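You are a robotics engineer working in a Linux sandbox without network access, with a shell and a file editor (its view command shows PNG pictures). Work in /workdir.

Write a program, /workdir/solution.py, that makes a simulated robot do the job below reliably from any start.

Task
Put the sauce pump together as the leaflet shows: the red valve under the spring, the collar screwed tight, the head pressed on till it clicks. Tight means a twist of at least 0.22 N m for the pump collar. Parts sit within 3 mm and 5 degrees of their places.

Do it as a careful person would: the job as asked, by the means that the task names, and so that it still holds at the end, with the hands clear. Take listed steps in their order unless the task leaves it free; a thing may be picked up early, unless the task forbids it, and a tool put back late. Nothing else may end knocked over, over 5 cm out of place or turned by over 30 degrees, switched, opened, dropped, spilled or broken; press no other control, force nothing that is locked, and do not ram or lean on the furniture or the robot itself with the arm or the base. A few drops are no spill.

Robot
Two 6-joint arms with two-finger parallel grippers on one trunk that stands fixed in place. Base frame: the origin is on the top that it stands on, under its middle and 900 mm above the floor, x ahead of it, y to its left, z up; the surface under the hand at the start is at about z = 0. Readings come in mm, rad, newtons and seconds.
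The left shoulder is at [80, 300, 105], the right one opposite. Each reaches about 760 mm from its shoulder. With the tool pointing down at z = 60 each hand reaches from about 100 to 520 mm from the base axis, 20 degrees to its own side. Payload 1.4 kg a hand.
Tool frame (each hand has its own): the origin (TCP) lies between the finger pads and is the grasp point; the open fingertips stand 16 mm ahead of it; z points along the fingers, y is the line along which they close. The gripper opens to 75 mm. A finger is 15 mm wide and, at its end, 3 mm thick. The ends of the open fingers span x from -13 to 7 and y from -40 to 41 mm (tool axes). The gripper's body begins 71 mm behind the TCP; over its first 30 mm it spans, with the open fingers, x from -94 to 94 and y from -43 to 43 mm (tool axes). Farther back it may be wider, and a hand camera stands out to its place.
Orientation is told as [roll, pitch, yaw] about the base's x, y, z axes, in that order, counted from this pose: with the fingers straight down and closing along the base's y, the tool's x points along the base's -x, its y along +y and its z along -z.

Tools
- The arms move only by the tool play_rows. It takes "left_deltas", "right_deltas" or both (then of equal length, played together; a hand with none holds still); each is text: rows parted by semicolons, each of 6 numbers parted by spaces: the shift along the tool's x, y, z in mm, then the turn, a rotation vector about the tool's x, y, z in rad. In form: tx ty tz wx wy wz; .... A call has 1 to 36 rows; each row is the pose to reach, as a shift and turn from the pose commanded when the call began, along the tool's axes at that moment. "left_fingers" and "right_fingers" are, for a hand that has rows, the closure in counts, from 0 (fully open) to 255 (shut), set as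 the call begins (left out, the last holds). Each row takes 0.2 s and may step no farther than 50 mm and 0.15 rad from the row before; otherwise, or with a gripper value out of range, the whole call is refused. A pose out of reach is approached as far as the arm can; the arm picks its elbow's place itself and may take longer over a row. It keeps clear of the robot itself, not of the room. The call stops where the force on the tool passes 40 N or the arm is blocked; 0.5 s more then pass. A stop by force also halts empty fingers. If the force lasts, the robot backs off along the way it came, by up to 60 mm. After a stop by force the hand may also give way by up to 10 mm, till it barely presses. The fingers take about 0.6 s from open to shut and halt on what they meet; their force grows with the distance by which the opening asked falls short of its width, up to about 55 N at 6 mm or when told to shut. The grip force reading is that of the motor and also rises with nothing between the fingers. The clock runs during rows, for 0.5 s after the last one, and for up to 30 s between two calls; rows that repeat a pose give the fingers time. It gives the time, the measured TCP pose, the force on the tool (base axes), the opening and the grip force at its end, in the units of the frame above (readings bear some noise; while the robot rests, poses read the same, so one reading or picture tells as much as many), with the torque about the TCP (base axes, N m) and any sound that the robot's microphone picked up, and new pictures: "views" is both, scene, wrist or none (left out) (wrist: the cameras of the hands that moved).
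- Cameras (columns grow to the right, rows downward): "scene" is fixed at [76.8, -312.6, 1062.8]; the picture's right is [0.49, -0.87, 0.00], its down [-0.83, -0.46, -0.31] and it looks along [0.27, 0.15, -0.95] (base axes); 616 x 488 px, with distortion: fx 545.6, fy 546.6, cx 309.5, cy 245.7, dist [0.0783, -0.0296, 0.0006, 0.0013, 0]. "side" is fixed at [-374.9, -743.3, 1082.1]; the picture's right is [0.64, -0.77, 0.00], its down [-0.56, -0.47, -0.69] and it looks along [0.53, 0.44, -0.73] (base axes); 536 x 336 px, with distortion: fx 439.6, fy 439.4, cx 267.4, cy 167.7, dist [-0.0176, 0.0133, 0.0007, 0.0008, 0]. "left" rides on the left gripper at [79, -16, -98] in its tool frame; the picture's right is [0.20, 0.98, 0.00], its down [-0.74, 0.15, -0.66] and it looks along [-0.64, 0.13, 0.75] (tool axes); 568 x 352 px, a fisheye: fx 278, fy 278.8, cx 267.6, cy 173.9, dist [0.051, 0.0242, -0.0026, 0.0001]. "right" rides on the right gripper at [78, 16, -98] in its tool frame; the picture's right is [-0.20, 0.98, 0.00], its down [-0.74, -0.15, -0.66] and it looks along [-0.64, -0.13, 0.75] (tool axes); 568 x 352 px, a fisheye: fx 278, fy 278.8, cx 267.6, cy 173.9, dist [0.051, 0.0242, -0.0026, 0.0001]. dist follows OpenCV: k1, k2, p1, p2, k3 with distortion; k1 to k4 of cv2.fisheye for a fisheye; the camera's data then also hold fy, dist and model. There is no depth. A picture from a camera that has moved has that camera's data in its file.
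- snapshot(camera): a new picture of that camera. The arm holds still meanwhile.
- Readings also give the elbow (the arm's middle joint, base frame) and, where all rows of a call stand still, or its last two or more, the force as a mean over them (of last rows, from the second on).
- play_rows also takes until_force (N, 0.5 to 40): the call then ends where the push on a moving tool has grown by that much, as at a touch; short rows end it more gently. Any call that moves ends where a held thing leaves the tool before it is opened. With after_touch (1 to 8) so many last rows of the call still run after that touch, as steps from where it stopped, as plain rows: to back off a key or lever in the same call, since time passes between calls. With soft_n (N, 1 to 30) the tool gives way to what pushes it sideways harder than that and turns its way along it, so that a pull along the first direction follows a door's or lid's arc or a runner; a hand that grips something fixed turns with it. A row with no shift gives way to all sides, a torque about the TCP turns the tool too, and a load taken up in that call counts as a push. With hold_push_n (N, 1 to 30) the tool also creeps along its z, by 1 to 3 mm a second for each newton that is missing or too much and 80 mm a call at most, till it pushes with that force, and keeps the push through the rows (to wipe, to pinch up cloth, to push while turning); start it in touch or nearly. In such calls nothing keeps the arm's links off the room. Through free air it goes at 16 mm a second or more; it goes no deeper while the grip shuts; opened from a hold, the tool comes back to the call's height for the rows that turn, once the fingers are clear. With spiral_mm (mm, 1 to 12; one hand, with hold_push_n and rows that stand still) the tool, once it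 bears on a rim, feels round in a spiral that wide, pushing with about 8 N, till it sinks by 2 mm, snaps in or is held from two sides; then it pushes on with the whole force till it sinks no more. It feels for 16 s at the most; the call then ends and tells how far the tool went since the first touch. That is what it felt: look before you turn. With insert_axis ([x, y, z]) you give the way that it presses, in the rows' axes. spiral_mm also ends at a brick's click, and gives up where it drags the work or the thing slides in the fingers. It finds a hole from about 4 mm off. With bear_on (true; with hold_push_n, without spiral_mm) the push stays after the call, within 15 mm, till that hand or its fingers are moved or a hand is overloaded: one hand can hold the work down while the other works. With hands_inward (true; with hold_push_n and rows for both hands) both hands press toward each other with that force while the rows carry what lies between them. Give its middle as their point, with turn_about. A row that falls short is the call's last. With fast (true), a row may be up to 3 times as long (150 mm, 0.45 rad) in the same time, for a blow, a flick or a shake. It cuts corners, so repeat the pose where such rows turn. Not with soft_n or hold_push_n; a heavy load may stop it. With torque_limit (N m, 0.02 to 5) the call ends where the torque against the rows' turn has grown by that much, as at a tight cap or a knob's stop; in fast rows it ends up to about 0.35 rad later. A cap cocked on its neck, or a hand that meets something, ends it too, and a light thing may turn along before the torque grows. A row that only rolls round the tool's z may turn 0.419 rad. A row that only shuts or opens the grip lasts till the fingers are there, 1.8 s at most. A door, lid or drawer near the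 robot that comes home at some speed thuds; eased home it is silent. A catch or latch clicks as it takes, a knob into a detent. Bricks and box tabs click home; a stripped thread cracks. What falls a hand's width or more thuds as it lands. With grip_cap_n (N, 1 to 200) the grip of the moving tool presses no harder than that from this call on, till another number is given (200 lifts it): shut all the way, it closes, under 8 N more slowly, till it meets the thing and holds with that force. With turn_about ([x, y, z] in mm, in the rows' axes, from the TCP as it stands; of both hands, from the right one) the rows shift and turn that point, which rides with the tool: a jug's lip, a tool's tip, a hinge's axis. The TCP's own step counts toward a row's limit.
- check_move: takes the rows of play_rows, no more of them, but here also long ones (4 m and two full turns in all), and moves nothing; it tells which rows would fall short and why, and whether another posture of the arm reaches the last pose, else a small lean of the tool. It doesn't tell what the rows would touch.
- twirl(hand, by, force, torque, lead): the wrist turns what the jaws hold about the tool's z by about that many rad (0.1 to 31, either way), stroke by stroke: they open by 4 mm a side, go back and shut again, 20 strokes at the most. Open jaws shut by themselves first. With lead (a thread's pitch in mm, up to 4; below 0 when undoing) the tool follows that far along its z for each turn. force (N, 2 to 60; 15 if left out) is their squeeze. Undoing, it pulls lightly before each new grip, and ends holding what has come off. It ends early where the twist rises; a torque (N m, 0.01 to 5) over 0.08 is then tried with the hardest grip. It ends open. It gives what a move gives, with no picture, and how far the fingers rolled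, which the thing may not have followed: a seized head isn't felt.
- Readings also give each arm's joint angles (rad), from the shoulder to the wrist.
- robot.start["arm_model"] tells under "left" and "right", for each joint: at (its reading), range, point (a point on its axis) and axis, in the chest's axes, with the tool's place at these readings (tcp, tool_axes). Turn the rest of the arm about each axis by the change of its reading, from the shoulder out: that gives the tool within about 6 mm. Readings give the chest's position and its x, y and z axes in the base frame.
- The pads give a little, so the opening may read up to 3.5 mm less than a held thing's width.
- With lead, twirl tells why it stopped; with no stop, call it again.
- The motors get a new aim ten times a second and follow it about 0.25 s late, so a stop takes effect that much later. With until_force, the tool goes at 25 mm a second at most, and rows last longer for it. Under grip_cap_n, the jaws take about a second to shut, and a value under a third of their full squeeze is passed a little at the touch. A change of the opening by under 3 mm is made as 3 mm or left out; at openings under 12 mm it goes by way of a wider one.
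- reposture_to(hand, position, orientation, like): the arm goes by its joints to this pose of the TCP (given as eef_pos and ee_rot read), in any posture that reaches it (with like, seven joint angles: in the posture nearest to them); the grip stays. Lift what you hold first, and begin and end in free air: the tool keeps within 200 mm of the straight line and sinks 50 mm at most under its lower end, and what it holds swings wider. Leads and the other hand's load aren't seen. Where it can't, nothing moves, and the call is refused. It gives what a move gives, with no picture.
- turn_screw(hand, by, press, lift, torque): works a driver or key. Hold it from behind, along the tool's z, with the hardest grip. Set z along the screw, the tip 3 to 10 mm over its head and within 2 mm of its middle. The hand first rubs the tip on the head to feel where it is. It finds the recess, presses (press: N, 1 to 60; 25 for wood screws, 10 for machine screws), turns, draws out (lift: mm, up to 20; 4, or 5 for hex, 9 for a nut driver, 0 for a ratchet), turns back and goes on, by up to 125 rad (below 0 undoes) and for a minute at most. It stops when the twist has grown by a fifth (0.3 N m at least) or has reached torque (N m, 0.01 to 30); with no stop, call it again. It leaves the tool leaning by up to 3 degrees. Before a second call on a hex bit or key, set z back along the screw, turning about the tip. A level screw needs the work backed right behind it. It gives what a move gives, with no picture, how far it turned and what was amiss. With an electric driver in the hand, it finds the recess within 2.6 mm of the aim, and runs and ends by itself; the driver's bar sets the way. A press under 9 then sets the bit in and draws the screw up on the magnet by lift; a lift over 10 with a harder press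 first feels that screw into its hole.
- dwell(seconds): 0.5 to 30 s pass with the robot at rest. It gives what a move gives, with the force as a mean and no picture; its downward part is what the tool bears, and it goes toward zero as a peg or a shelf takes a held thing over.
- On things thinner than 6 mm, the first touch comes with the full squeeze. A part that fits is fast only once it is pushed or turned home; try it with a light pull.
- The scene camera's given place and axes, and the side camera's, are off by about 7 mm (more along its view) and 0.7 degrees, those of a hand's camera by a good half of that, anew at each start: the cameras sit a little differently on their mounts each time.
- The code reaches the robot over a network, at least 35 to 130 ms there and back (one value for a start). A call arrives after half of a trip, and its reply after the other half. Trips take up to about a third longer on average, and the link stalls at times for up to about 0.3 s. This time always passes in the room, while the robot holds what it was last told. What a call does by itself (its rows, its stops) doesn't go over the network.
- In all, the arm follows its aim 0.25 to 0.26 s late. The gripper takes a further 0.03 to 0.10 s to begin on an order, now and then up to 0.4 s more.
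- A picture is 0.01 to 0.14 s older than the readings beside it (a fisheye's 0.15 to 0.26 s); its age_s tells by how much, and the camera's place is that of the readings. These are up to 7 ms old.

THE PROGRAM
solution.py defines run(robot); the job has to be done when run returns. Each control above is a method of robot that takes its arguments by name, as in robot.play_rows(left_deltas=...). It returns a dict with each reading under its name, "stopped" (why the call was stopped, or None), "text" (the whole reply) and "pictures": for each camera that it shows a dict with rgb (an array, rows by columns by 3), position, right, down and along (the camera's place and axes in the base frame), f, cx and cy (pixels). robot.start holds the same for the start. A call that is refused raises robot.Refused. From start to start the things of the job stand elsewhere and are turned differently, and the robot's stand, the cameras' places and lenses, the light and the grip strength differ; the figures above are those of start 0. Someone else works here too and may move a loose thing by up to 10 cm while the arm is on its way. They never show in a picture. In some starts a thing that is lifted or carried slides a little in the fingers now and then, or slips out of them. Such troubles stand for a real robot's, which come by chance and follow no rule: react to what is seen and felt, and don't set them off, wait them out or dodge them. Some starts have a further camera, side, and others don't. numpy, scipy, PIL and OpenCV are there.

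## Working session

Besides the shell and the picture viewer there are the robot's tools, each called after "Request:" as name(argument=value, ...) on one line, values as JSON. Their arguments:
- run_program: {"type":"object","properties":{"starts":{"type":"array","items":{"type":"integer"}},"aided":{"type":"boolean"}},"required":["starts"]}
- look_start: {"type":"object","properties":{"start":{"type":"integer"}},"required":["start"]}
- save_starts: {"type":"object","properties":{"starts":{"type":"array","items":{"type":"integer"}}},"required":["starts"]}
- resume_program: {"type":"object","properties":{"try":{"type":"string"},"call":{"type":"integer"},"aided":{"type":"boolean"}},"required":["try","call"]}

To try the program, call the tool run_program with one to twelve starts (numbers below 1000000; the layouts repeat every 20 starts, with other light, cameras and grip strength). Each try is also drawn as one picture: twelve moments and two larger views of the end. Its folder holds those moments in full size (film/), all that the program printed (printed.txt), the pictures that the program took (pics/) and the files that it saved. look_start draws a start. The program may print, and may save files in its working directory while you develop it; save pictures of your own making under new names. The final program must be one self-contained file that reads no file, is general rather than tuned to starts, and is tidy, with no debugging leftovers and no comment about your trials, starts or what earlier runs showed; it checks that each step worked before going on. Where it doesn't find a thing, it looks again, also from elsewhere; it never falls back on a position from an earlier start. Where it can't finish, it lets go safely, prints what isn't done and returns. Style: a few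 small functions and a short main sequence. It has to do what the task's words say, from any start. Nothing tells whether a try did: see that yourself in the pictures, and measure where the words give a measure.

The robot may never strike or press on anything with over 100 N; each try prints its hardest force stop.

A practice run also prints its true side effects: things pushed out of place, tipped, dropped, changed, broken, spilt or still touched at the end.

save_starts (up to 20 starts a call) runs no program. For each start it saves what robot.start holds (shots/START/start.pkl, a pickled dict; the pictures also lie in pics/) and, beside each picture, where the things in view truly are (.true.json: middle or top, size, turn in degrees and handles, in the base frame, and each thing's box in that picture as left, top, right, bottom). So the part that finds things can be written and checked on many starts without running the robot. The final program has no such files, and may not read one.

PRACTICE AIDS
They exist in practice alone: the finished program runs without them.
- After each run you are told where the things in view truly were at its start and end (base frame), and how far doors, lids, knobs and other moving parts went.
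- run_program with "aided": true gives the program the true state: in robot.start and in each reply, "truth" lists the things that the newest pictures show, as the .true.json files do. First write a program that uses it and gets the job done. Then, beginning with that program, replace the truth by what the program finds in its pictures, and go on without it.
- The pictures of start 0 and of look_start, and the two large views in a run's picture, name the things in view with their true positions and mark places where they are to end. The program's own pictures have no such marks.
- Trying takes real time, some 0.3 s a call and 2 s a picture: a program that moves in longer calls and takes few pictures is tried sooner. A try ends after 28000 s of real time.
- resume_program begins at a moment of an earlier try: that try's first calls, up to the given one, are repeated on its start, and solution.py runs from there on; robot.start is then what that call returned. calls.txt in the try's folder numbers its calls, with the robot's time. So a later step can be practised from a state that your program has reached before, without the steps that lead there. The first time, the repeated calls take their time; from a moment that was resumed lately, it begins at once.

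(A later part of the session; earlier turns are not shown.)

```bash
cd /workdir && cat src/a_core.py
```

```text
"""Puts the sauce pump together: lid, barrel, valve, spring, plunger, collar, two rings and the head.

Lengths are in mm and angles in rad. A pose is a 4x4 matrix in the base frame; most helpers also take stacks of them.
"""
import itertools
from contextlib import suppress
from dataclasses import dataclass, replace
from functools import cache, cached_property, lru_cache

import cv2
import numpy as np
from numpy.linalg import inv, norm
from scipy.spatial import ConvexHull
from scipy.spatial.transform import Rotation

X, Y, Z = np.eye(3)
DEG = np.pi / 180


class Trouble(Exception):
    """A step did not work out."""


class NoWay(Trouble):
    """There is no free way to a place."""


# ---------------------------------------------------------------- geometry

def shift(vector):
    vector = np.asarray(vector, float)
    pose = np.tile(np.eye(4), vector.shape[:-1] + (1, 1))
    pose[..., :3, 3] = vector
    return pose


def turn(axis, angle):
    vector = np.asarray(angle, float)[..., None] * axis
    pose = shift(0 * vector)
    pose[..., :3, :3] = Rotation.from_rotvec(vector.reshape(-1, 3)).as_matrix().reshape(vector.shape + (3,))
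    return pose


def from_row(row):
    """The pose for a shift and a rotation vector."""
    return shift(row[..., :3]) @ turn(row[..., 3:], 1.0)


def to_row(pose):
    return np.concatenate([pose[..., :3, 3], Rotation.from_matrix(pose[..., :3, :3]).as_rotvec()], -1)


def place(pose):
    return pose[..., :3, 3]


def yaw(pose):
    return np.arctan2(pose[..., 1, 0], pose[..., 0, 0])


def tilt(pose):
    return np.arccos(np.clip(pose[..., 2, 2], -1, 1))


def apply(pose, points):
    return points @ np.swapaxes(pose[..., :3, :3], -1, -2) + pose[..., None, :3, 3]


def unit(vector):
    return vector / np.maximum(norm(vector, axis=-1, keepdims=True), 1e-9)


def wrap(angle, period=2 * np.pi):
    return (angle + period / 2) % period - period / 2


def grid(*values):
    return [mesh.ravel() for mesh in np.meshgrid(*values, indexing="ij")]


def robust_step(residuals, x, rounds=8):
    """Improves x, whose prior is the unit normal, by one linearisation; residuals well over 0.5 count as outliers."""
    here = residuals(x)
    slopes = np.transpose([(residuals(x + 1e-3 * axis) - here) / 1e-3 for axis in np.eye(len(x))])
    step = 0 * x
    for _ in range(rounds):
        weighted = slopes.T * (1 / (1 + ((here + slopes @ step) / 0.5) ** 2))
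        step = -np.linalg.solve(weighted @ slopes + np.eye(len(x)), weighted @ here + x)
    return x + step


def tool_pose(position, heading, lean, roll=0.0):
    """The fingers point down, swung by lean towards the compass direction heading."""
    return shift(position) @ turn(Z, heading) @ turn(Y, np.pi - lean) @ turn(Z, roll)


# ---------------------------------------------------------------- kinematics

SIDES = {"left": 1, "right": -1}
LOWEST = np.array([-2.58, -1.535, 0.6, -1.535, 0.035, -2.059])  # a straighter elbow is too unsteady
HIGHEST = np.array([2.58, 2.059, 3.054, 1.535, 3.106, 2.059])
BACKLASH = np.array([0.04, 0.03, 0, 0.1, 0.18, 0.18]) * DEG  # how far a joint trails its reading
STICTION = np.array([0.08, 0.2, 0.12, 0.56, 0.53, 0.55]) * DEG  # how far the reading trails the command
COMPLIANCE = np.array([0.2, 0.18, 0.14, 2.1, 2.1, 2.1]) * DEG / 1000  # how far a joint yields to each N mm
RUN_UP = np.array([0.35, 0.5, 0.7, 0, 0, 0]) * DEG  # a swing that gets the big joints sliding
UPPER_ARM, FOREARM, WRIST, HAND = np.array([[0, 0, 264], [-60, 0, 245], [0, 0, 73.7], [44, 0, 166.5]])
PINCH = np.array([-1.0, 0, 8])  # the point of the pads that is laid on a part's axis
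FINGERTIP = np.array([0, 0, 14.5])
BULGES = np.array([(x, y, z) for x, half, zs in ((-99, 47, (-101, -52)), (98, 36, (-122, -80))) for y in (-half, 0, half) for z in zs])


def links(side, joints):
    """Frames of shoulder, elbow, forearm's end, wrist and tool; side is 1 for the left arm and -1 for the right."""
    q = np.moveaxis(joints, -1, 0)
    shoulder = shift([60, 300 * side, 105]) @ turn(Z, -side * q[0]) @ shift(20 * X) @ turn(Y, q[1])
    elbow = shoulder @ shift(UPPER_ARM) @ turn(Y, q[2])
    forearm = elbow @ shift(FOREARM) @ turn(Y, q[3])
    wrist = forearm @ shift(WRIST) @ turn(X, side * (np.pi / 2 - q[4]))
    return shoulder, elbow, forearm, wrist, wrist @ turn(Z, -side * q[5]) @ shift(HAND)


def solve_joints(side, tool):
    """Inverse kinematics; NaN where the arm is too short."""
    wrist = place(tool @ shift(-HAND)) - [60, 300 * side, 105]
    heading = np.arctan2(wrist[..., 1], wrist[..., 0])
    axes = turn(Z, -heading) @ tool
    pitch = np.arctan2(axes[..., 0, 2], axes[..., 2, 2]) % (2 * np.pi)
    out = norm(wrist[..., :2], axis=-1) - 20 - WRIST[2] * np.sin(pitch)
    up = wrist[..., 2] - WRIST[2] * np.cos(pitch)
    a, b, crank = norm(UPPER_ARM), norm(FOREARM), np.arctan2(FOREARM[0], FOREARM[2])
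    cosine = (out ** 2 + up ** 2 - a * a - b * b) / (2 * a * b)
    bend = np.arccos(np.where(abs(cosine) <= 1, cosine, np.nan))
    shoulder = np.arctan2(out, up) - np.arctan2(b * np.sin(bend), a + b * cosine)
    return np.stack([-side * heading, shoulder, bend - crank, pitch - shoulder - bend + crank,
                     np.pi / 2 + side * np.arcsin(np.clip(axes[..., 1, 2], -1, 1)),
                     -side * np.arctan2(axes[..., 1, 0], axes[..., 1, 1])], -1)


# ---------------------------------------------------------------- cameras

def camera_pose(picture):
    pose = shift(picture["position"])
    pose[:3, :3] = Rotation.from_matrix(np.transpose([picture[key] for key in ("right", "down", "along")])).as_matrix()
    return pose


@dataclass(eq=False)
class View:
    """A picture with its camera's pose and with the joints, tool poses and openings of both arms at that moment."""
    camera: str
    picture: dict
    pose: np.ndarray
    joints: dict
    hands: dict
    balance: np.ndarray  # the gains that take the camera's colour cast away

    def project(self, points, pose=None):
        pose = self.pose if pose is None else pose
        x, y, z = np.moveaxis((points - place(pose)) @ pose[:3, :3], -1, 0)
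        lens = self.picture
        if lens["model"] == "fisheye":
            radius = np.hypot(x, y) + 1e-9
            angle = np.minimum(np.arctan2(radius, z), 1.6)
            scale = angle * np.polyval([*lens["dist"][3::-1], 1], angle ** 2) / radius
            u, v = x * scale, y * scale
        else:
            k1, k2, p1, p2, k3 = lens["dist"]
            x, y = x / np.maximum(z, 1), y / np.maximum(z, 1)
            square = np.minimum(x * x + y * y, 1.5)
            scale = np.polyval([k3, k2, k1, 1], square)
            u = x * scale + 2 * p1 * x * y + p2 * (square + 2 * x * x)
            v = y * scale + 2 * p2 * x * y + p1 * (square + 2 * y * y)
        return np.stack([lens["f"] * u + lens["cx"], lens["fy"] * v + lens["cy"]], -1)

    def move_to(self, pose):
        """Takes the hand's camera, and that hand with it, to lie elsewhere."""
        tool, opening = self.hands[self.camera]
        self.pose, self.hands[self.camera] = pose, (pose @ inv(self.pose) @ tool, opening)

    def rays(self, pixels):
        """Unit directions in the camera's frame."""
        lens = self.picture
        matrix = np.array([[lens["f"], 0, lens["cx"]], [0, lens["fy"], lens["cy"]], [0, 0, 1]])
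        undistort = cv2.fisheye.undistortPoints if lens["model"] == "fisheye" else cv2.undistortPoints
        flat = undistort(np.array(pixels, float).reshape(-1, 1, 2), matrix, np.array(lens["dist"], float))[:, 0]
        return unit(np.c_[flat, np.ones(len(flat))])


def sample(image, pixels):
    """Interpolated values; NaN outside the picture."""
    flat = np.ascontiguousarray(pixels, np.float32).reshape(-1, 2)
    rows = np.resize(flat, (len(flat) // 512 + 1, 512, 2))
    values = cv2.remap(image, rows, None, cv2.INTER_LINEAR, borderValue=[np.nan] * 4)
    return values.reshape(-1, *image.shape[2:])[:len(flat)].reshape(pixels.shape[:-1] + image.shape[2:])


def pixels_across(view, points, outwards, along, pose=None):
    """Pixels of edge points, and the edge's unit normals in the picture on the side that outwards points to."""
    pixels, out, ahead = (view.project(points + 0.2 * step, pose) for step in (0, outwards, along))
    normals = unit(ahead - pixels)[..., ::-1] * [1, -1]
    return pixels, normals * np.where(((out - pixels) * normals).sum(-1, keepdims=True) < 0, -1, 1)


def strongest_step(strength, offsets, spread):
    """For each row of edge strengths: the offset of the best peak near zero, and that peak's height."""
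    strength = np.nan_to_num(strength)
    before, here, after = strength[:, :-2], strength[:, 1:-1], strength[:, 2:]
    peaks = np.where((here >= before) & (here > after) & (before != 0) & (after != 0), np.maximum(here, 0), 0)
    best = np.arange(len(peaks)), (np.sqrt(peaks) * np.exp(-0.5 * (offsets[1:-1] / spread) ** 2)).argmax(1)
    bulge = np.minimum(before[best] - 2 * here[best] + after[best], -1e-9)
    fraction = np.clip(0.5 * (before[best] - after[best]) / bulge, -0.5, 0.5)
    return offsets[1:-1][best[1]] + fraction * (offsets[1] - offsets[0]), peaks[best]


# ---------------------------------------------------------------- arms

class ArmModel:
    """How an arm and its camera truly lie at given readings.

    The error holds 6 joint offsets, 6 numbers for the camera's mount, the shoulder's sag and a shift of the base."""

    def __init__(self, side, mount, error):
        self.side, self.mount, self.error = side, mount @ from_row(error[6:12]), error
        home = solve_joints(side, tool_pose([400, 297 * side, 130], 0, 0))
        wrong, right = place(links(side, np.array([home + self.offsets(home), home]))[-1])
        self.base = shift(error[13:] + right - wrong)

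    def offsets(self, joints):
        return self.error[:6] + (self.error[12] + 0.002) * (np.sin(joints[..., 1:2]) - 0.3) * np.eye(6)[1]

    def links(self, joints):
        return [self.base @ link for link in links(self.side, joints + self.offsets(joints))]

    def tool(self, joints):
        return self.links(joints)[-1]

    def solve(self, tool):
        joints = solve_joints(self.side, inv(self.base) @ tool)
        return joints - self.offsets(joints - self.error[:6])


def room(joints):
    """How far these joints are from the nearest limit. The wrist also has to stay ahead of the shoulder's upright axis,
    and the hand's bulges away from the upper arm."""
    shoulder, *_, tool = links(1, np.nan_to_num(joints))
    bulges = apply(inv(shoulder) @ tool, BULGES)
    apart = norm(bulges - np.clip(bulges, 0, UPPER_ARM), axis=-1).min(-1)
    pitches = np.cumsum(joints[..., 1:4], -1)
    ahead = np.sin(pitches) @ [UPPER_ARM[2], FOREARM[2], WRIST[2]] + FOREARM[0] * np.cos(pitches[..., 1])
    limits = np.minimum(joints - LOWEST, HIGHEST - joints).min(-1)
    return np.nan_to_num(np.min([limits, (ahead - 25) / 200, (apart - 70) / 200], axis=0), nan=-9)


class Arm:
    """One arm: its readings, and moves to true poses."""

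    def __init__(self, rig, name, side):
        self.rig, self.name, self.side = rig, name, side
        self.read_joints = solve_joints(side, self.read_pose())
        self.slack, self.extra = np.zeros((2, 6))  # the backlash taken up, and what commands have on top to beat friction
        self.aim = self.joints()  # where the present command takes the joints if nothing is in the way
        self.drawn_mount = inv(self.read_pose()) @ camera_pose(rig.robot.start["pictures"][name])
        self.model = ArmModel(side, self.drawn_mount, np.zeros(16))
        self.load = self.hold = self.source = None  # the part in the fingers, its pose in the tool's frame, where it was
        self.mishaps = []  # joints at or on the way to which something went wrong

    def reading(self, key):
        return np.array(self.rig.reply[f"{self.name}_{key}"])

    def read_pose(self):
        roll, pitch, heading = self.reading("ee_rot")
        return shift(self.reading("eef_pos")) @ turn(Z, heading) @ turn(Y, pitch) @ turn(X, roll) @ turn(Y, np.pi)

    def update(self):
        moved = solve_joints(self.side, self.read_pose()) - self.read_joints
        self.slack, self.read_joints = np.clip(self.slack + moved, -BACKLASH, BACKLASH), self.read_joints + moved
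        if self.load:
            self.load.pose = self.pose() @ self.hold

    def joints(self):
        return self.read_joints - self.slack

    def pose(self):
        return self.model.tool(self.joints())

    def opening(self):
        return float(self.reading("opening"))

    def rows(self, commands):
        """As text: the rows that lead from the first of these joints through the others."""
        tools = links(self.side, np.array(commands))[-1]
        rows = to_row(inv(tools[0]) @ tools[1:])
        for before, row in itertools.pairwise(rows):
            row[3:] -= 2 * np.pi * unit(row[3:]) * (norm(row[3:] - before[3:]) > np.pi)
        return ";".join(" ".join(f"{value:.4f}" for value in row) for row in rows)

    def play(self, path, opening=None, gain=6, trust=1.0, **options):
        """One call through these joints, allowing for backlash and stiction.

        Trust is how far the readings after it tell where the command lies; in touch they do not."""
        most, commands = BACKLASH + STICTION, [self.aim + self.extra]
        for before, joints in itertools.pairwise([self.aim, *path]):
            self.extra = np.clip(self.extra + gain * (joints - before), -most, most)
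            commands.extend(self.between(commands[-1], joints + self.extra, 1.15))
        if opening is not None:
            options[self.name + "_fingers"] = int(round(255 * (1 - opening / 75)))
        reply = self.rig.call("play_rows", **{self.name + "_deltas": self.rows(commands)}, **options)
        if reply["stopped"]:
            self.extra, trust = self.slack, 1.0
        self.aim = path[-1] + trust * (self.joints() - path[-1])
        if self.load and self.opening() < 4:
            lost, self.load = self.load, None
            raise Trouble(f"the {lost.name} slipped out of the fingers")
        return reply

    def between(self, start, end, stride=1.0):
        """Evenly spaced joints after start, up to end; with a stride of about 1 they can be rows."""
        tools = links(self.side, np.linspace(start, end, 17))[-1]
        moves = to_row(inv(tools[:-1]) @ tools[1:])
        count = 16 * max(norm(moves[:, :3], axis=1).max() / 33, norm(moves[:, 3:], axis=1).max() / 0.095) / stride
        return np.linspace(start, end, int(count) + 2)[1:]

    def through(self, waypoints):
        """Joints that lead through the waypoints and wait at each, as the arm would else cut the corner."""
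        return np.vstack([[*self.between(a, b), b, b] for a, b in itertools.pairwise([self.joints(), *waypoints])])

    def swing(self, *waypoints, **options):
        path = self.through(waypoints)
        for rows in np.array_split(path, len(path) // 25 + 1):
            stopped = self.play(rows, **options)["stopped"]
            if stopped or norm(self.at(PINCH) - self.at(PINCH, rows[-1])) > 30:
                raise Trouble(f"the {self.name} arm was stopped on its way")

    def line(self, goal, step=15.0):
        """Joints along the straight way to a tool pose."""
        start = self.pose()
        move = to_row(inv(start) @ goal)
        count = min(26, int(max(norm(move[:3]) / step, norm(move[3:]) / 0.08)) + 1)
        path = self.model.solve(start @ from_row(np.linspace(0, 1, count + 1)[1:, None] * move))
        if np.isnan(path).any():
            raise Trouble(f"a place is out of the {self.name} arm's reach")
        return path

    def slide(self, goal, step=15.0, **options):
        path = self.line(goal, step)
        return self.play([*path, path[-1], path[-1]], **options)

    def at(self, point, joints=None):
        """Where a point of the tool's frame is, or would be at these joints."""
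        return place(self.model.tool(self.joints() if joints is None else joints) @ shift(point))

    def slopes(self, point):
        """How it moves with each joint."""
        return (self.at(point, self.joints() + 1e-4 * np.eye(6)) - self.at(point)) / 1e-4

    def reach(self, point, targets):
        """Joints that take it to these near places by shoulder and elbow alone; the wrist would stick."""
        joints, steps = np.tile(self.aim, (len(targets), 1)), inv(self.slopes(point)[:3])
        for _ in range(3):
            joints[:, :3] += (targets - self.at(point, joints)) @ steps
        return joints

    def settle(self, goal, point, step=15.0):
        """Goes straight to a tool pose, and corrects until this point of the tool's frame is in its place or something
        is in the way. Returns how far off it stays."""
        target = place(goal @ shift(point))
        self.slide(goal, step)
        for within in (1.0, 1.2, 1.5):
            if norm((target - self.at(point)) * [1, 1, 0.6]) > within and norm(self.reading("ft_force")) < 11:
                self.play(self.reach(point, [target] * 2), gain=2, soft_n=30)
        if norm(target - self.at(point)) > 4 and norm(self.reading("ft_force")) < 11:
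            self.slide(goal, step)
        return norm(target - self.at(point))

    def arrive(self, point, target, onward=0.0):
        """Brings the point down to a place, and that much onward. The joints always come from the same side, so that
        their friction always leaves them equally far behind."""
        above, *path = self.reach(point, target - np.outer([-6, *np.arange(0, onward, 2), onward], self.rig.up))
        run_up = np.copysign(np.maximum(abs(path[0] - above), RUN_UP), path[0] - above + 1e-4)
        self.play([*(path[0] - np.outer([1, 0.65, 0.35, 0.12], run_up)), *path, path[-1]], trust=0.7 * (not onward), soft_n=30)
        self.slack[:3] = np.copysign(BACKLASH, run_up)[:3]

    def wiggle(self, point, radius, force=0.0):
        """Goes round in a widening spiral, bearing down more as it goes, and comes back to its middle."""
        share = np.linspace(0, 1, 35)[1:]
        radii, angles = radius * np.minimum(0.3 + 0.9 * share, 5 - 5 * share), 11 * np.pi * share
        across = np.cross(self.rig.up, np.c_[radii * np.cos(angles), radii * np.sin(angles), 0 * share])
        path = self.reach(point, self.at(point) + across - np.outer(2.5 * share - 1, self.rig.up))
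        wound = np.outer(force * np.minimum(3 * share, 1), COMPLIANCE * (self.slopes(point) @ self.rig.up))
        self.play(path - wound, trust=0, soft_n=30)
        if force:
            self.ease_off()

    def push(self):
        return self.reading("ft_force") @ self.rig.up

    def lower(self, goal, point, force):
        """Goes straight down to a tool pose or a snap, pushing with about that force at the most, and then eases off.

        The soft joints are wound up just as an upright force bends them, and the point is steered back if it drifts aside
        all the same. Returns how far it stays above its goal."""
        def height(joints=None):
            return (self.at(point, joints) - place(goal @ shift(point))) @ up

        def line(level):
            return self.model.solve(shift(level * up + steer) @ goal)

        up, steer, options = self.rig.up, 0 * Z, {"soft_n": 30} if force <= 15 else {}
        top, now = height(self.aim), height()
        astray, lag, sliding, snaps = self.aim - line(top), now - top, False, self.rig.snaps
        for call in range(60):
            rises = self.slopes(point) @ up
            bend, give, spare = -COMPLIANCE * rises, COMPLIANCE @ rises ** 2, force - self.push()
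            load = min(max(self.push() - 3, 0), max(lag - 1.5, 0) / give * 2)
            if now + 0.3 * load < 0.5 or lag > 2.5 and (spare < 0 or lag > 3 + 1.3 * force * give) or self.rig.snaps > snaps:
                break
            if sliding or lag < 2.5:
                stride, wind = np.clip(min(now / 2 - 4, spare / 2.5 + 3), 2, 6), 0
            else:
                stride, wind = 0, np.clip(0.6 * give * (spare + 2), 1.5, 6)
            level, wound = now - np.clip(lag, 0, 2) - stride, max(lag - 2, 0) + wind
            aim = line(level) + astray * np.clip(1 - (top - level) / 15, 0, 1) + wound * bend / give
            self.play([aim] * 2, gain=0 if call else 6, trust=0, **options)
            sliding, now = now - height() > 0.65 * (stride + wind), height()
            lag, drift = now - level + wound, self.at(point) - place(goal @ shift(point)) - now * up
            steer = np.clip(0.85 * steer - 0.7 * max(norm(drift) - 2, 0) * unit(drift) * (lag > 2.5), -8, 8)
        if lag > 2.5:
            self.ease_off()
        return height()

    def ease_off(self):
        """Takes the push off what the tool bears on; the readings rise as the arm's links straighten."""
        before, wound = self.at(PINCH), (self.at(PINCH) - self.at(PINCH, self.aim)) @ self.rig.up
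        self.play([self.joints()] * 2, gain=0, trust=0)
        for _ in range(2):
            risen, before = (self.at(PINCH) - before) @ self.rig.up, self.at(PINCH)
            if 1.5 < risen < 0.75 * wound:
                self.play([self.joints()] * 2, gain=0, trust=0)
            wound = risen
        if wound > 5:
            self.aim = self.joints()

    def grip(self, opening, **options):
        return self.play([self.aim] * 4, opening, **options)


class Rig:
    """The robot with its newest readings."""

    def __init__(self, robot):
        self.robot, self.reply, self.snaps = robot, robot.start, 0
        self.up = Z  # the direction against which parts are pushed in
        self.arms = {name: Arm(self, name, side) for name, side in SIDES.items()}
        self.scene_error, self.balance = np.zeros(6), {camera: np.ones(3) for camera in ("scene", *SIDES)}

    def call(self, control, **options):
        try:
            self.reply = getattr(self.robot, control)(**options)
        except self.robot.Refused as refusal:
            raise Trouble(f"{control} was refused: {refusal}") from refusal
        self.snaps += "snap" in str(self.reply.get("heard"))
        for arm in self.arms.values():
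            arm.update()
        return self.reply

    def allows(self, arm, waypoints, then=()):
        """Whether the robot, which keeps its arms well apart, would take one along a way and then the other through some joints."""
        other, path = self.other(arm), arm.through(waypoints)
        path = path[::-len(path) // 28][::-1]
        moves = {arm: [*path] + [path[-1]] * len(then), other: [other.aim] * len(path) + [*then]}
        try:
            reply = self.robot.check_move(**{each.name + "_deltas": each.rows([each.aim, *rows]) for each, rows in moves.items()})
        except self.robot.Refused:
            return False
        return "every row is in reach" in reply["text"]

    def look(self, camera):
        picture = self.robot.snapshot(camera=camera)["pictures"][camera]
        if camera in self.arms:
            pose = self.arms[camera].pose() @ self.arms[camera].model.mount
        else:
            pose = camera_pose(picture) @ from_row(self.scene_error)
        return View(camera, picture, pose, {name: arm.joints() for name, arm in self.arms.items()},
                    {name: (arm.pose(), arm.opening()) for name, arm in self.arms.items()}, self.balance[camera])

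    def other(self, arm):
        return self.arms["right" if arm.name == "left" else "left"]
```

```bash
cd /workdir && cat src/f_job.py src/h_main.py
```

```text
# ---------------------------------------------------------------- the work top

BERTHS = (1.3, 1.6, 2, 2.5, 3)  # ever wider berths to give the other arm, until the robot is content


def parked(arm):
    return solve_joints(arm.side, tool_pose([60, 560 * arm.side, 240], 90 * DEG * arm.side, 25 * DEG))


class Bench:
    """What is known of the work top and of the pump so far, and ways to learn more."""

    def __init__(self, robot):
        self.rig, self.parts = Rig(robot), pump_parts()
        self.arms, self.crock = list(self.rig.arms.values()), self.parts["crock"]
        self.board, self.floor, self.views, self.fixtures, self.fitted = None, None, [], [], []
        self.errand = None  # the arm that was last sent to work, and the joints that it was sent to

    def covers(self, *without):
        return [part for part in self.parts.values() if part.pose is not None and part not in without]

    def things(self, *without, pump=0.5):
        """All that the arms keep clear of, the pump by this berth; while a part is missing, it may stand anywhere."""
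        missing, unknown = [part for part in self.parts.values() if part.pose is None], []
        if missing:
            height = max(part.length for part in missing) + 18
            unknown.append(Thing("unknown", [box((-230, 200), (-400, 400), (0, height))], self.board.pose, 0.6))
        if missing and self.fitted:
            height = max(part.mouth + part.length for part in missing)
            unknown.append(Thing("unknown", [slab(120, 120, 20, 100, height)], self.crock.pose, 0.6))
        known = [replace(part, berth=pump) if part in self.fitted else part for part in self.covers(*without)]
        return self.fixtures + unknown + known

    def obstacles(self, arm, berth, then=()):
        """These and the other arm, where it is and where it goes then."""
        other = self.rig.other(arm)
        pieces = [piece for joints in (other.joints(), *then) for piece in limbs(other, joints, other.opening())]
        return self.things(arm.load, pump=1.0) + [replace(piece, berth=berth) for piece in pieces]

    def travel(self, arm, joints, parking=False):
        if np.isnan(joints).any():
            raise NoWay(f"a place is out of the {arm.name} arm's reach")
        self.errand = self.errand if parking else (arm, joints)
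        for berth in BERTHS:
            way = route(arm, joints, self.obstacles(arm, berth))
            if self.rig.allows(arm, way) or parking and berth == BERTHS[-1]:
                break
        else:
            raise NoWay(f"the {arm.name} arm would come too near the robot")
        arm.swing(*way, opening=None if arm.load else 75)

    def park(self, *arms):
        for arm in arms:
            if abs(arm.joints() - parked(arm)).max() > 0.1:
                self.travel(arm, parked(arm), parking=True)

    def look(self, camera):
        self.views.append(self.rig.look(camera))
        return self.views[-1]

    def take_post(self, arm, target, down, near, side=None, then=()):
        """Sets the arm's camera on the target, as nearly as may be that many degrees above it, that near, and on that
        side; it leaves the other arm room to go through the joints in then."""
        options = [lookouts(arm, target, near + np.array([0, 30, 60, 100, 150]), aside) for aside in (0, -0.7, 0.75)]
        joints, eyes = map(np.concatenate, zip(*options))
        lines = unit(eyes - target)
        costs = abs(np.arcsin(lines[:, 2]) / DEG - down) / 15 + norm(eyes - target, axis=1) / 70 + abs(joints[:, 5]) / 4
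        costs[len(options[0][0]):] += 1
        if side is not None:
            costs += 4 * norm(unit(lines[:, :2]) - unit(side[:2]), axis=1)
        for cover in self.obstacles(arm, 1):
            costs += 5 * cover.hides(target, eyes) * (cover.distance(target[None]) > 6)
        joints = joints[np.argsort(costs)]
        for berth in BERTHS:
            obstacles = self.obstacles(arm, berth, then)
            while len(joints) and not (clear := clearance(limbs(arm, joints[:60], 75), obstacles, 26.0) > 25).any():
                joints = joints[60:]
            if len(joints):
                post, joints = joints[clear.argmax()], joints[clear.argmax() + 1:]
                with suppress(NoWay):
                    way = route(arm, post, self.obstacles(arm, berth))
                    if self.rig.allows(arm, way, then):
                        arm.swing(*way, opening=75)
                        return True
        return False

    def look_round(self, target, down=45, near=190):
        """Takes two near pictures of a place, from the left and from the right."""
        views = []
        for side in (1, -1):
            arm = self.arms[int(target[1] + 170 * side < 0)]
            self.park(self.rig.other(arm))
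            if self.take_post(arm, target, down, near, side * Y - 0.8 * X):
                views.append(self.look(arm.name))
        return views

    def calibrate(self):
        for arm in self.arms:
            heading = -arm.side * arm.joints()[0]
            raised = tool_pose(place(shift([60, 300 * arm.side, 240]) @ turn(Z, heading) @ shift(280 * X)), heading, 25 * DEG)
            arm.swing(solve_joints(arm.side, raised), parked(arm), opening=75)
        self.board = find_board(self.look("scene"))
        for arm in self.arms:
            looks = np.array(LOOKS) * [1, arm.side, 1, arm.side * DEG, DEG, arm.side * DEG]
            stops = solve_joints(arm.side, tool_pose(looks[:, :3], *looks[:, 3:].T))
            for joints in stops:
                arm.swing(joints)
                self.look(arm.name)
            arm.swing(stops[0], parked(arm))
        calibrate(self.rig, self.views, self.board)
        balance_colours(self.rig, self.views, self.board)
        self.fixtures = fixtures(self.board)

    def scan(self, down=55):
        """Takes pictures of the whole board from above."""
        self.park(*self.arms)
        self.look("scene")
        spots = place(self.board.pose @ shift(np.outer([270, 90, -90, -270], Y)))
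        for arm in self.arms:
            for spot in spots[::arm.side]:
                if arm.side * spot[1] > -200 and self.take_post(arm, spot, down, 290):
                    self.look(arm.name)
            self.park(arm)

    def locate(self, part, hints=(), dropped=False):
        """Finds a part in the pictures so far; while they leave doubt, looks nearer, farther afield and from elsewhere."""
        part.pose = None
        for attempt, sure in enumerate((0.38, 0.29, 0.24, 0.2, 0.17)):
            found = find(self.views, part, self.board, 90 if attempt < 3 else 220, self.covers())
            if dropped:
                deck = self.crock.pose @ shift(((105 if self.fitted else 100) - BOARD_TOP) * Z)
                found += find(self.views, part, Thing("deck", [slab(114, 114, 10, 0, BOARD_TOP)], deck), 0, self.covers())
            if len(hints):
                pose, score = find_near(self.views, part, hints, self.covers() + [self.board])
                found.append((pose, 1.3 * score))
            found = best_first(found)
            rivals = [score - 0.25 for pose, score in found if norm(place(pose - found[0][0])) > 30]
            if found and found[0][1] > sure + 0.5 * max(rivals + [0]):
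                part.pose = found[0][0]
                return
            if attempt == 2 or not found:
                self.scan(35 + 8 * attempt)
            for pose, _ in found[:1 + (attempt > 0)]:
                self.look_round(place(pose @ shift(part.middle)), 55 - 6 * attempt)
        raise Trouble(f"the {part.name} is nowhere to be seen")

    def find_label(self):
        """Turns the crock's frame so that its x points to the label."""
        for _ in range(4):
            shares = label_shares(self.views, self.crock, self.covers(self.crock))
            guesses = np.where(np.isnan(shares), 0.33, shares)
            if np.sort(guesses)[-1] > np.sort(guesses)[-2] + 0.15:
                self.move_pump(self.crock.pose @ turn(Z, guesses.argmax() * 90 * DEG) @ inv(self.crock.pose))
                self.rig.up, self.floor = self.crock.pose[:3, 2], self.crock.pose[2, 3]
                return
            for side in np.argsort(-guesses)[:2]:
                face = self.crock.pose @ turn(Z, side * 90 * DEG) @ shift([65, 0, 45])
                arm = self.arms[int(face[1, 3] + 400 * face[1, 0] < 0)]
                self.park(self.rig.other(arm))
                if self.take_post(arm, place(face), 35, 220, face[:3, 0]):
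                    self.look(arm.name)
        raise Trouble("the crock's label is not to be seen")

    def survey(self):
        self.calibrate()
        self.scan()
        self.parts["plunger"].pose = self.board.pose @ shift(PLUNGER_SOCKET)
        for name in ("crock", "lid", "barrel", "collar", "head", "first ring", "second ring", "valve", "spring"):
            self.locate(self.parts[name])
        self.find_label()

    def find_again(self, part):
        """Looks how a part has come to lie that was just set down."""
        self.views.clear()
        self.look_round(place(part.pose @ shift(part.middle)), 55)
        self.locate(part, [part.pose])

    def survey_again(self, handled):
        """Takes new pictures, and looks for the part that was handled last and for all that is no longer where it was."""
        hints = []
        if handled.pose is not None and handled not in self.fitted:
            if not (handled.name in SUNK and self.on_pump(handled) and self.height(handled) < handled.seat + handled.spare):
                hints, handled.pose = [handled.pose], None
        self.views.clear()
        self.scan()
        if self.fitted:
            self.find_pump()
        for part in self.covers(*self.fitted, handled, *[self.crock] * bool(self.fitted)):
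            pose, score = refit(self.views, part, part.pose, self.board, self.covers(part))
            part.pose = None if score < 0.15 else pose if score > 0.3 else part.pose
        if self.crock.pose is None:
            self.locate(self.crock)
            self.find_label()
        if hints and norm(place(hints[0] - self.crock.pose)[:2]) < 25:
            lowest = handled.mouth - handled.length / 2 if handled.name in SUNK else handled.seat - 7
            hints.extend(self.crock.pose @ shift(np.arange(handled.mouth, lowest, -8)[:, None] * Z))
        for part in self.parts.values():
            if part.pose is None:
                self.locate(part, hints * (part is handled), dropped=part is handled)

    def find_pump(self):
        """Finds the crock with all that is on it, in case that it was moved."""
        pump = replace(self.crock, solids=joined(self.crock, *(part for part in self.fitted if part.name not in SUNK)))
        before, others = self.crock.pose, self.covers(self.crock, *self.fitted)
        pose, score = refit(self.views, pump, before, self.board, others)
        pose, score = best_first(find(self.views, pump, self.board, 90, others) + [(pose, 1.2 * score)])[0]
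        if norm(place(pose - before)) > 20 and score > 0.15:
            self.move_pump(pose @ inv(before))
            self.find_label()
            self.seat(self.fitted)
        self.find_lid()

    def find_lid(self):
        """Brings the pump's pose up to date by its lid. Returns how that lies, and where the crock truly stands under it."""
        lid, others = self.parts["lid"], self.covers(self.crock, *self.fitted)
        top = Thing("lid", joined(*(part for part in self.fitted if part.name not in SUNK)), lid.pose)
        views = self.look_round(place(lid.pose), 30, 210)
        if len(views) < 2:
            raise Trouble("the hands cannot look at the pump")
        top.pose, _ = fit(views, top, freedoms((5, 5, 3), (1, 1, 3)), others + [self.crock])
        crock = self.crock.at(shift((self.floor - self.crock.pose[2, 3]) * Z) @ self.crock.pose)
        crock.pose, _ = fit(views, crock, freedoms((6, 6, 0), (0, 0, 4)), others + [top])
        looses = [freedoms((1.5, 1.5, 1.5), (2, 2, 1.5)), freedoms((2, 2, 0), (0, 0, 1.5))]
        (pose, score), (stand, _) = fit_pair(views, [top, crock], looses, [10 * Z, 80 * Z], others)
        if score < 0.2:
            raise Trouble("the pump is not where it was")
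        self.move_pump(shift(place(pose - lid.pose)) @ lid.pose @ turn(Z, yaw(inv(lid.pose) @ pose)) @ inv(lid.pose))
        return pose, stand

    def on_pump(self, part):
        local = inv(self.crock.pose) @ part.pose
        return norm(local[:2, 3]) < 7 and abs(local[2, 2]) > 0.95 and part.seat - 15 < self.height(part) < part.mouth - 1

    def height(self, part):
        """Of the part's lower end, counted from the crock's underside."""
        return min((inv(self.crock.pose) @ pose)[2, 3] for pose in same_poses(part, part.pose))

    def seat(self, parts):
        for part in parts:
            part.pose = self.crock.pose @ shift(part.seat * Z)

    def move_pump(self, move):
        for part in {self.crock, *self.fitted}:
            part.pose = move @ part.pose
# ---------------------------------------------------------------- the job

def stand_clear(bench):
    """Lets go of whatever is held and takes the hands away, as far as that can be done."""
    for step in (lambda: free_hands(bench), *(lambda arm=arm: bench.park(arm) for arm in bench.arms)):
        try:
            step()
        except Trouble as trouble:
            print(f"The hands may not be clear, as {trouble}.")


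def run(robot):
    bench = Bench(robot)
    steps = list(bench.parts.values())[1:]
    try:
        bench.survey()
        for part in steps:
            mount(bench, part)
        print("The pump is together.")
    except Trouble as trouble:
        print(f"Stopping, as {trouble}. Not done: {', '.join(part.name for part in steps if part not in bench.fitted)}.")
    stand_clear(bench)
```

```bash
cd /workdir && cat src/g_work.py
```

```text
# ---------------------------------------------------------------- handling parts

def plan_carry(bench, part):
    """The first carry of the best way to the pump, and whether it ends there or at a stop on the board."""
    @cache
    def stops():
        spots = free_spots(part, bench.board, things)
        return [np.concatenate(column) for column in
                zip(*(stop for spot in spots for stop in stops_at(spot, arms, part, bench.board, grasps, things)))]

    def takings(some):
        sunk = shift(np.clip(place(resting(part, part.pose, bench.board) - part.pose), -6, 0))
        return np.array([ease_at_rest(arms, sunk @ start, some, things) for start in starts])

    arms, grasps, things, starts = bench.arms, grasps_of(part), bench.things(part, pump=2), same_poses(part, part.pose)
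    if np.max(takings(grasps) + grasps.merits) < GRAZING / 2:
        grasps = max((grasps_of(part, heading, more) for heading in (0, -5, 5) for more in (0, -3, 3)),
                     key=lambda some: np.max(takings(some) + some.merits))
    taking, step = takings(grasps), len(SPINS) // part.turns
    at_pump = ease_at_pump(arms, part, bench.crock.pose, grasps, bench.things(part))
    plain = (tilt(grasps.tools) > 120 * DEG) & ((part.name == "barrel") | ~steep(arms[0], grasps))
    for anyhow, count in ((False, 0), (False, 1), (True, 0), (False, 2), (True, 1), (True, 2)):
        ends = bench.crock.pose @ SPINS[::step]
        putting = spun(np.where(plain | anyhow, at_pump, -np.inf))[::step]
        for _ in range(count):
            ends, leaving, retaking = stops()
            putting = leaving + (retaking + putting.max(0) + grasps.merits).max((1, 2, 3), keepdims=True)
        carry = best_carry(arms, grasps, starts, taking, ends, putting)
        if carry.score > GRAZING / 2 + min(0, np.max(taking + grasps.merits)):
            break
    if not np.isfinite(carry.score):
        raise Trouble(f"the {part.name} lies where no hand can take it")
    return carry, count == 0


def approach(bench, arm, tool, thing, covers, point):
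    """Brings the open hand near a tool pose; returns the move by which its own camera corrects a point of a thing."""
    bench.park(bench.rig.other(arm))
    bench.travel(arm, arm.model.solve(tool @ shift(-BACK_OFF * Z)))
    pose, score = glimpse(bench.look(arm.name), thing, point, covers + [bench.board])
    move = place(pose @ shift(point)) - place(thing.pose @ shift(point))
    if score < 0.15 or norm(move) > 9:
        raise Trouble(f"the {thing.name} is not where it was")
    return shift(move)


def close_on(arm, tool, width):
    arm.slide(tool @ shift(-14 * Z), opening=min(75, width + SPARE))
    if arm.settle(tool, PINCH, 6) > 6:
        raise Trouble("something is in the fingers' way")
    arm.grip(0)
    if not -5 < arm.opening() - width < 3:
        raise Trouble("the fingers did not close on the part as they should")


def take(bench, part, carry):
    arm = carry.arm
    start = approach(bench, arm, carry.start @ carry.tool, part.at(carry.start), bench.covers(part),
                     place(carry.tool @ shift(PINCH))) @ carry.start
    close_on(arm, start @ carry.tool, carry.width)
    hold = inv(arm.pose()) @ start
    arm.load, arm.source, arm.hold = part, start, shift(-Y * place(hold @ carry.tool @ shift(PINCH))[1]) @ hold


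def let_go(arm):
    arm.load = None
    arm.grip(min(75, arm.opening() + SPARE))
    arm.slide(arm.pose() @ shift(-BACK_OFF * Z))


def set_down(bench, arm, pose):
    tool = pose @ inv(arm.hold)
    if norm(to_row(inv(tool) @ arm.pose()) / [50, 50, 50, 0.1, 0.1, 0.1]) > 1:
        bench.travel(arm, arm.model.solve(shift(LIFT * Z) @ tool))
    arm.settle(shift(12 * Z) @ tool, PINCH)
    arm.lower(shift(-6 * Z) @ tool, PINCH, 5)
    let_go(arm)


def watch(bench, arm, height, tools=()):
    """Sets the other arm's camera on the pump, along the line on which this arm's fingers close; it leaves room for these tool poses."""
    target, other, side = place(bench.crock.pose @ shift(height * Z)), bench.rig.other(arm), arm.pose()[:3, 1]
    side = side * np.sign(side @ (place(other.model.links(other.joints())[0]) - target))
    then = [joints for joints in map(arm.model.solve, tools) if room(joints) > 0]
    if not bench.take_post(other, target, 22 if height > 150 else 30, 190, side, then):
        raise Trouble("the other hand cannot watch the pump")


def both_views(bench, arm):
    return [bench.look(arm.name), bench.look(bench.rig.other(arm).name)]


def landmark(bench, target):
    """A part of the pump together with the fitted ones that show where it is; with its freedoms and the other things."""
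    names = {"barrel": ["lid"], "plunger": ["collar", "first ring", "second ring"]}.get(target.name, [])
    others = [bench.parts[name] for name in names if bench.parts[name] in bench.fitted]
    sway, spin = ((0.8 if others else 2.5), 0) if target.name == "plunger" else (0.4, 1.5)
    loose = freedoms((2.5, 2.5, 0.3 if target.name == "crock" else 1.5), (sway, sway, spin), (NECK_TOP - target.seat) * Z)
    return Thing(target.name, joined(target, *others), target.pose), loose, bench.covers(target, *others)


def sight_on_pump(bench, arm, part, loose, pivot, target, height):
    """With both hands' cameras: how a part lies at the pump and how well that fits. The pump's pose is brought up to
    date by the target, as this arm has it."""
    marks, marks_loose, covers = landmark(bench, target)
    views, held, tries = both_views(bench, arm), part is arm.load, []
    for wide in (1, 3):
        tries.append(fit_pair(views, [part, marks], [wide * loose, marks_loose], [pivot, height * Z],
                              [cover for cover in covers if cover is not part], wide, riding=not held))
        if min(score for _, score in tries[0]) > 0.3:
            break
    (pose, score), (seen, sure) = max(tries, key=lambda fits: fits[0][1] * fits[1][1] * (1.25 if fits is tries[0] else 1))
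    if sure < 0.08 or target is bench.crock and norm(place(seen - target.pose)) > 9:
        raise Trouble(f"the {target.name} is not where it was")
    neck, spin = shift((NECK_TOP - target.seat) * Z), turn(Z, yaw(inv(target.pose) @ seen))
    bench.move_pump(shift(place((seen - target.pose) @ neck)) @ target.pose @ spin @ inv(target.pose))
    target.pose = seen if target.name == "plunger" else target.pose
    return pose if held else target.pose @ inv(seen) @ pose, score


def sight(bench, arm, gate, entered=False):
    """Brings the poses of the held part and of the pump up to date."""
    part, pivot = arm.load, place(inv(arm.hold) @ shift(PINCH))[2] * Z
    turns = (7, 7, 7) if part.name == "head" else (2, 2, 2) if part.name == "lid" else (0.8, 2, 0.8)
    loose = freedoms((1.5, 0.4, 1.5), turns, pivot, arm.hold[:3, :3])
    pose, score = sight_on_pump(bench, arm, part, loose, pivot, bench.parts[gate.target], gate.other)
    if score > 0.2:
        part.pose, arm.hold = pose, inv(arm.pose()) @ pose
    elif not entered:
        raise Trouble(f"the {part.name} is not in the fingers as it should be")


def offset(bench, part, gate):
    """Where the part's rim is, seen from the rim that it has to pass, in the crock's axes."""
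    return place(part.pose @ shift(gate.own * Z) - bench.parts[gate.target].pose @ shift(gate.other * Z)) @ bench.crock.pose[:3, :3]


def tool_at(bench, arm, gate, spin, away):
    """The tool's pose that holds the part upright, with its rim this far from the gate's."""
    at_gate = shift(place(bench.parts[gate.target].pose @ shift(gate.other * Z) - bench.crock.pose)) @ bench.crock.pose
    return at_gate @ shift(away - gate.own * Z) @ spin @ inv(arm.hold)


def line_up(bench, arm, gate, spin, away):
    """Brings the held part just over a gate."""
    for within in (0.9, 1.2, 1.5, 1.5):
        goal, point = tool_at(bench, arm, gate, spin, away), place(arm.hold @ shift(gate.own * Z))
        if norm(to_row(inv(arm.pose()) @ goal) / [8, 8, 8, 0.025, 0.025, 0.025]) > 1:
            arm.slide(goal)
        arm.arrive(point, place(goal @ shift(point)))
        sight(bench, arm, gate)
        if norm((offset(bench, arm.load, gate) - away) * [1, 1, 0.25]) < within and tilt(inv(bench.crock.pose) @ arm.load.pose) < 2.5 * DEG:
            break


def enter(bench, arm, gate, spin, away, force):
    """Lowers the held part through a gate, feeling about if it meets the rim; tells whether it is through."""
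    def lower(push):
        goal = tool_at(bench, arm, gate, spin, offset(bench, part, gate) * [1, 1, 0] - gate.depth * Z)
        return gate.depth - arm.lower(goal, point, push)

    def is_in(felt):
        sight(bench, arm, gate, entered=True)
        return bench.rig.snaps > snaps or min(felt, -offset(bench, part, gate)[2]) > gate.inside

    part, point, snaps = arm.load, place(arm.hold @ shift(gate.own * Z)), bench.rig.snaps
    arm.arrive(point, place(tool_at(bench, arm, gate, spin, away) @ shift(point)), HOVER + gate.narrows + 2)
    sunk = lower(force)
    for radius in gate.feel:
        if sunk < gate.inside + 0.6 and bench.rig.snaps == snaps:
            arm.wiggle(point, radius)
            sunk = lower(force)
    return is_in(sunk) or norm(offset(bench, part, gate)[:2]) < gate.catch and is_in(lower(part.force))


def insert(bench, arm, spin):
    """Leads the held part through its gates, lifting it and looking again whenever it stays on a rim."""
    part = arm.load
    low = bench.crock.pose @ spin @ shift(lowest_hold(part, inv(arm.hold)) * Z) @ inv(arm.hold)
    watch(bench, arm, part.mouth, [shift(-20 * Z) @ low, low @ shift(-BACK_OFF * Z)])
    sight(bench, arm, part.gates[0])
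    for gate in part.gates:
        for attempt in range(8):
            away = np.sqrt(max(attempt - 1, 0)) * turn(Z, 2.4 * attempt)[:3, 0] / 2 + (HOVER + gate.blocked * (attempt == 0)) * Z
            turned = spin @ turn(Z, DEG * np.sign(attempt) * (-1) ** attempt * (part.name == "lid"))
            line_up(bench, arm, gate, turned, away)
            if enter(bench, arm, gate, turned, away, gate.force + min(attempt, 3) * 2 * (gate.catch > 0)):
                break
            arm.slide(shift((HOVER + 6 - offset(bench, part, gate)[2]) * bench.rig.up) @ arm.pose())
        else:
            raise Trouble(f"the {part.name} does not go in")


def straighten(bench, arm, spin):
    """Sets the held head square on the stem, which leaves it some play."""
    part, gate = arm.load, arm.load.gates[0]
    for _ in range(4):
        sight(bench, arm, gate, entered=True)
        if norm(to_row(inv(bench.crock.pose @ spin) @ part.pose)[3:]) < 1.5 * DEG:
            break
        arm.settle(tool_at(bench, arm, gate, spin, offset(bench, part, gate) * Z), place(arm.hold))


def push_down(bench, arm, spin):
    """Takes the held part down the pump as far as the fingers can, leaves it there and looks how it sits."""
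    part, low = arm.load, lowest_hold(arm.load, inv(arm.hold))
    beyond, force = 12 if low == part.seat else 4, 7 if part.name == "head" and bench.rig.snaps else part.force
    play = [1.5, 1.5, 0] if part.peg else [9, 9, 0]
    goal = np.clip(place(inv(bench.crock.pose) @ part.pose), np.negative(play), play) + (low - beyond) * Z
    for last in (False, False, True):
        left = arm.lower(bench.crock.pose @ shift(goal) @ spin @ inv(arm.hold), place(arm.hold), force)
        if left < beyond + 5 or last or not part.peg:
            break
        arm.wiggle(place(arm.hold), 2.5, force / 2)
    if part.name == "head":
        watch(bench, arm, part.mouth, [arm.pose() @ shift(-BACK_OFF * Z)])
        straighten(bench, arm, spin)
    let_go(arm)
    if part.name in SUNK:
        part.pose = bench.crock.pose @ shift(bench.height(part) * Z)
    else:
        inspect(bench, arm, part)


def inspect(bench, arm, part):
    """Finds how a part sits on the pump."""
    target = bench.parts[part.gates[-1].target]
    watch(bench, arm, (part.seat + part.grips[0][0] + min(part.mouth, BARREL_TOP)) / 2)
    height = max(bench.height(part), part.seat)
    part.pose = bench.crock.pose @ turn(Z, yaw(inv(bench.crock.pose) @ part.pose)) @ shift(height * Z)
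    loose = freedoms((0.7, 0.7, 4), (part.sway, part.sway, part.sway * (part.turns < 24)), part.middle)
    part.pose, score = sight_on_pump(bench, arm, part, loose, min(part.mouth - height, part.length) * Z, target, part.gates[-1].other)
    if score < 0.15:
        raise Trouble(f"the {part.name} is not to be seen on the pump")


def bring(bench, part):
    """Puts a loose part on the pump, or else lays it where that can be done from."""
    carry, to_pump = plan_carry(bench, part)
    take(bench, part, carry)
    carry.arm.slide(shift(LIFT * Z) @ carry.arm.pose(), 8)
    if to_pump:
        spin = inv(bench.crock.pose) @ carry.end
        bench.travel(carry.arm, carry.arm.model.solve(carry.end @ shift(arrival(part) * Z) @ inv(carry.arm.hold)))
        insert(bench, carry.arm, spin)
        push_down(bench, carry.arm, spin)
    else:
        set_down(bench, carry.arm, carry.end)
        bench.find_again(part)


def push_again(bench, part):
    """Takes a new hold of a part that is on the pump but not home."""
    sleeves = [bench.parts[name] for name in ("barrel", "collar") if part.name == "lid" and bench.parts[name] in bench.fitted]
    grasps, things, crock = grasps_of(part), bench.things(part, *sleeves), bench.crock.pose
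    start = part.pose if part.turns < 24 else crock @ shift(bench.height(part) * Z)
    end = crock @ turn(Z, yaw(inv(crock) @ start) - wrap(yaw(inv(crock) @ start), 2 * np.pi / part.turns))
    carry = best_carry(bench.arms, grasps, [start], [ease_at_rest(bench.arms, start, grasps, things)],
                       [end], ease_at_pump(bench.arms, part, end, grasps, things)[None])
    if not np.isfinite(carry.score):
        raise Trouble(f"no hand can push the {part.name} home")
    take(bench, part, carry)
    if part.name == "lid":
        carry.arm.slide(shift(8 * bench.rig.up) @ carry.arm.pose())
        insert(bench, carry.arm, inv(crock) @ end)
    push_down(bench, carry.arm, inv(crock) @ end)


def press(bench, barrel):
    """Presses the barrel home, with the fingertips on its rim."""
    lid, clear, low = bench.parts["lid"], bench.height(barrel) + barrel.length + 20, BARREL_TOP - 6
    options = axis_grasps(bench.arms, bench.crock.pose, (15, 22, 30, 40, 50), (clear + 6, low + 12), 30, bench.things(barrel))
    arm, tools, scores = max(options, key=lambda option: option[2].max())
    if not np.isfinite(scores.max()):
        raise Trouble("no hand can press on the barrel")
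    tool, up = tools[scores.argmax()], bench.rig.up
    bench.move_pump(approach(bench, arm, tool, lid, bench.covers(lid), 20 * Z))
    aim = shift(place(bench.crock.pose - tool @ shift(FINGERTIP))) @ tool
    arm.slide(shift(clear * up) @ aim, opening=24)
    arm.settle(shift((clear - 8) * up) @ aim, FINGERTIP)
    left = arm.lower(shift(low * up) @ aim, FINGERTIP, barrel.force)
    arm.slide(shift(15 * Z) @ arm.pose())
    arm.slide(arm.pose() @ shift(-35 * Z), opening=75)
    if left < 2.5:
        barrel.pose = None
        raise Trouble("there is no barrel in the lid")
    barrel.pose = bench.crock.pose @ shift((low + left - 2 - barrel.length) * Z)
    inspect(bench, arm, barrel)


def turn_stroke(arm, path):
    """Turns what the fingers hold along these joints, at last in small steps; tells whether it took a firm twist."""
    path = path + arm.aim - path[0]
    stopped = arm.play([*path[1:], path[-1]], torque_limit=0.3)["stopped"]
    for _ in range(10 if stopped else 0):
        at = norm(path - arm.aim, axis=1).argmin()
        if arm.reading("torque") @ arm.rig.up > TIGHT or at == len(path) - 1:
            break
        arm.play([arm.aim + (path[at + 1] - path[at]) / 2] * 2, trust=0)
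    tight = arm.reading("torque") @ arm.rig.up > TIGHT
    arm.play([arm.joints()] * 2)
    return tight


def screw_tight(bench, collar):
    """Turns the collar stroke by stroke, with the hand leaning past the stem, until it takes a firm twist."""
    def sweep(option):
        runs = np.tile(option[2], 2) > GRAZING / 2
        lengths = [np.argmin(np.append(runs[start:start + 25], False)) for start in range(72)]
        start = max(range(72), key=lambda start: (lengths[start], np.tile(option[2], 2)[start:start + lengths[start]].sum()))
        return option[0], option[1][np.arange(start, start + lengths[start])[::-1] % 72]

    options = axis_grasps(bench.arms, bench.crock.pose, (15, 22, 30), [127], 58, bench.things(collar))
    arm, tools = max(map(sweep, options), key=lambda option: len(option[1]))
    if len(tools) < 6:
        raise Trouble("no hand has room to turn the collar")
    tools = approach(bench, arm, tools[len(tools) // 2], collar, bench.covers(collar), collar.middle) @ tools
    path = arm.model.solve(tools)
    arm.slide(tools[len(tools) // 2], opening=58)
    for _ in range(int(1700 / (5 * len(tools) - 5))):
        arm.play(path[norm(path - arm.joints(), axis=1).argmin()::-1])
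        arm.settle(tools[0], PINCH)
        arm.grip(0)
        arm.slide(shift(-1.5 * bench.rig.up) @ arm.pose(), trust=0)
        tight = turn_stroke(arm, path)
        arm.grip(58)
        if tight:
            arm.slide(arm.pose() @ shift(-BACK_OFF * Z), opening=75)
            collar.pose = bench.crock.pose @ shift((collar.seat + 1) * Z)
            return arm
    raise Trouble("the collar does not come tight")


def is_home(bench, part):
    local = inv(bench.crock.pose) @ part.pose
    level = abs(local[2, 2]) > np.cos(part.lean * DEG)
    return -5 < bench.height(part) - part.seat < part.spare and level and (part.name != "head" or bench.rig.snaps and abs(yaw(local)) < 3 * DEG)


def free_hands(bench):
    """Leaves what a hand holds on the pump if it is there, or else where it came from."""
    for arm in bench.arms:
        arm.ease_off()
        if arm.load and not bench.on_pump(arm.load) and arm.load not in bench.fitted:
            if norm(place(arm.load.pose - bench.crock.pose)[:2]) < 60:
                arm.slide(shift(np.clip(arrival(arm.load) - bench.height(arm.load), 0, LIFT) * Z) @ arm.pose())
            bench.park(bench.rig.other(arm))
            set_down(bench, arm, arm.source)
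        elif arm.load or arm.opening() < 70:
            let_go(arm)


def advance(bench, part):
    """Does what is next needed to get a part into its place; tells whether it is there now."""
    tight = part.name != "collar"
    if not bench.on_pump(part):
        bring(bench, part)
    elif part.name == "barrel":
        press(bench, part)
    elif part.name == "collar" and bench.height(part) < part.free:
        inspect(bench, screw_tight(bench, part), part)
        tight = True
    elif not is_home(bench, part):
        push_again(bench, part)
    if not (bench.on_pump(part) and is_home(bench, part) and tight):
        return False
    bench.fitted.append(part)
    bench.seat(bench.fitted[:-1] if part.name in SUNK else bench.fitted)
    return True


def keep_seated(bench, lid):
    """Sets the lid back if it has left its seat, as it lifts with whatever sticks in it; tells whether it was there."""
    pose, stand = bench.find_lid()
    local = inv(stand) @ pose
    if local[2, 3] + 57 * tilt(local) < lid.seat + 6.8:
        return True
    if bench.parts["collar"] in bench.fitted:
        lid.grips = ((31, 46), (27, 46))
        grasps_of.cache_clear()
    lid.pose, bench.crock.pose = pose, stand
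    try:
        push_again(bench, lid)
    finally:
        bench.seat(bench.fitted)
    return False


def persist(bench, step, part):
    """Repeats a step until it tells that the part is in its place, and looks afresh whenever something goes wrong."""
    troubled = False
    for arm in bench.arms:
        arm.mishaps.clear()
    for _ in range(12):
        try:
            if troubled:
                free_hands(bench)
                bench.survey_again(part)
            troubled, bench.errand = False, None
            if step(bench, part):
                return
        except Trouble as trouble:
            print(f"Looking again, as {trouble}.")
            if bench.errand and not troubled:
                bench.errand[0].mishaps.append(bench.errand[1])
            troubled = True
    raise Trouble(f"the {part.name} would not go into its place")


def mount(bench, part):
    persist(bench, advance, part)
    if part.name in ("plunger", "head"):
        persist(bench, keep_seated, bench.parts["lid"])
```

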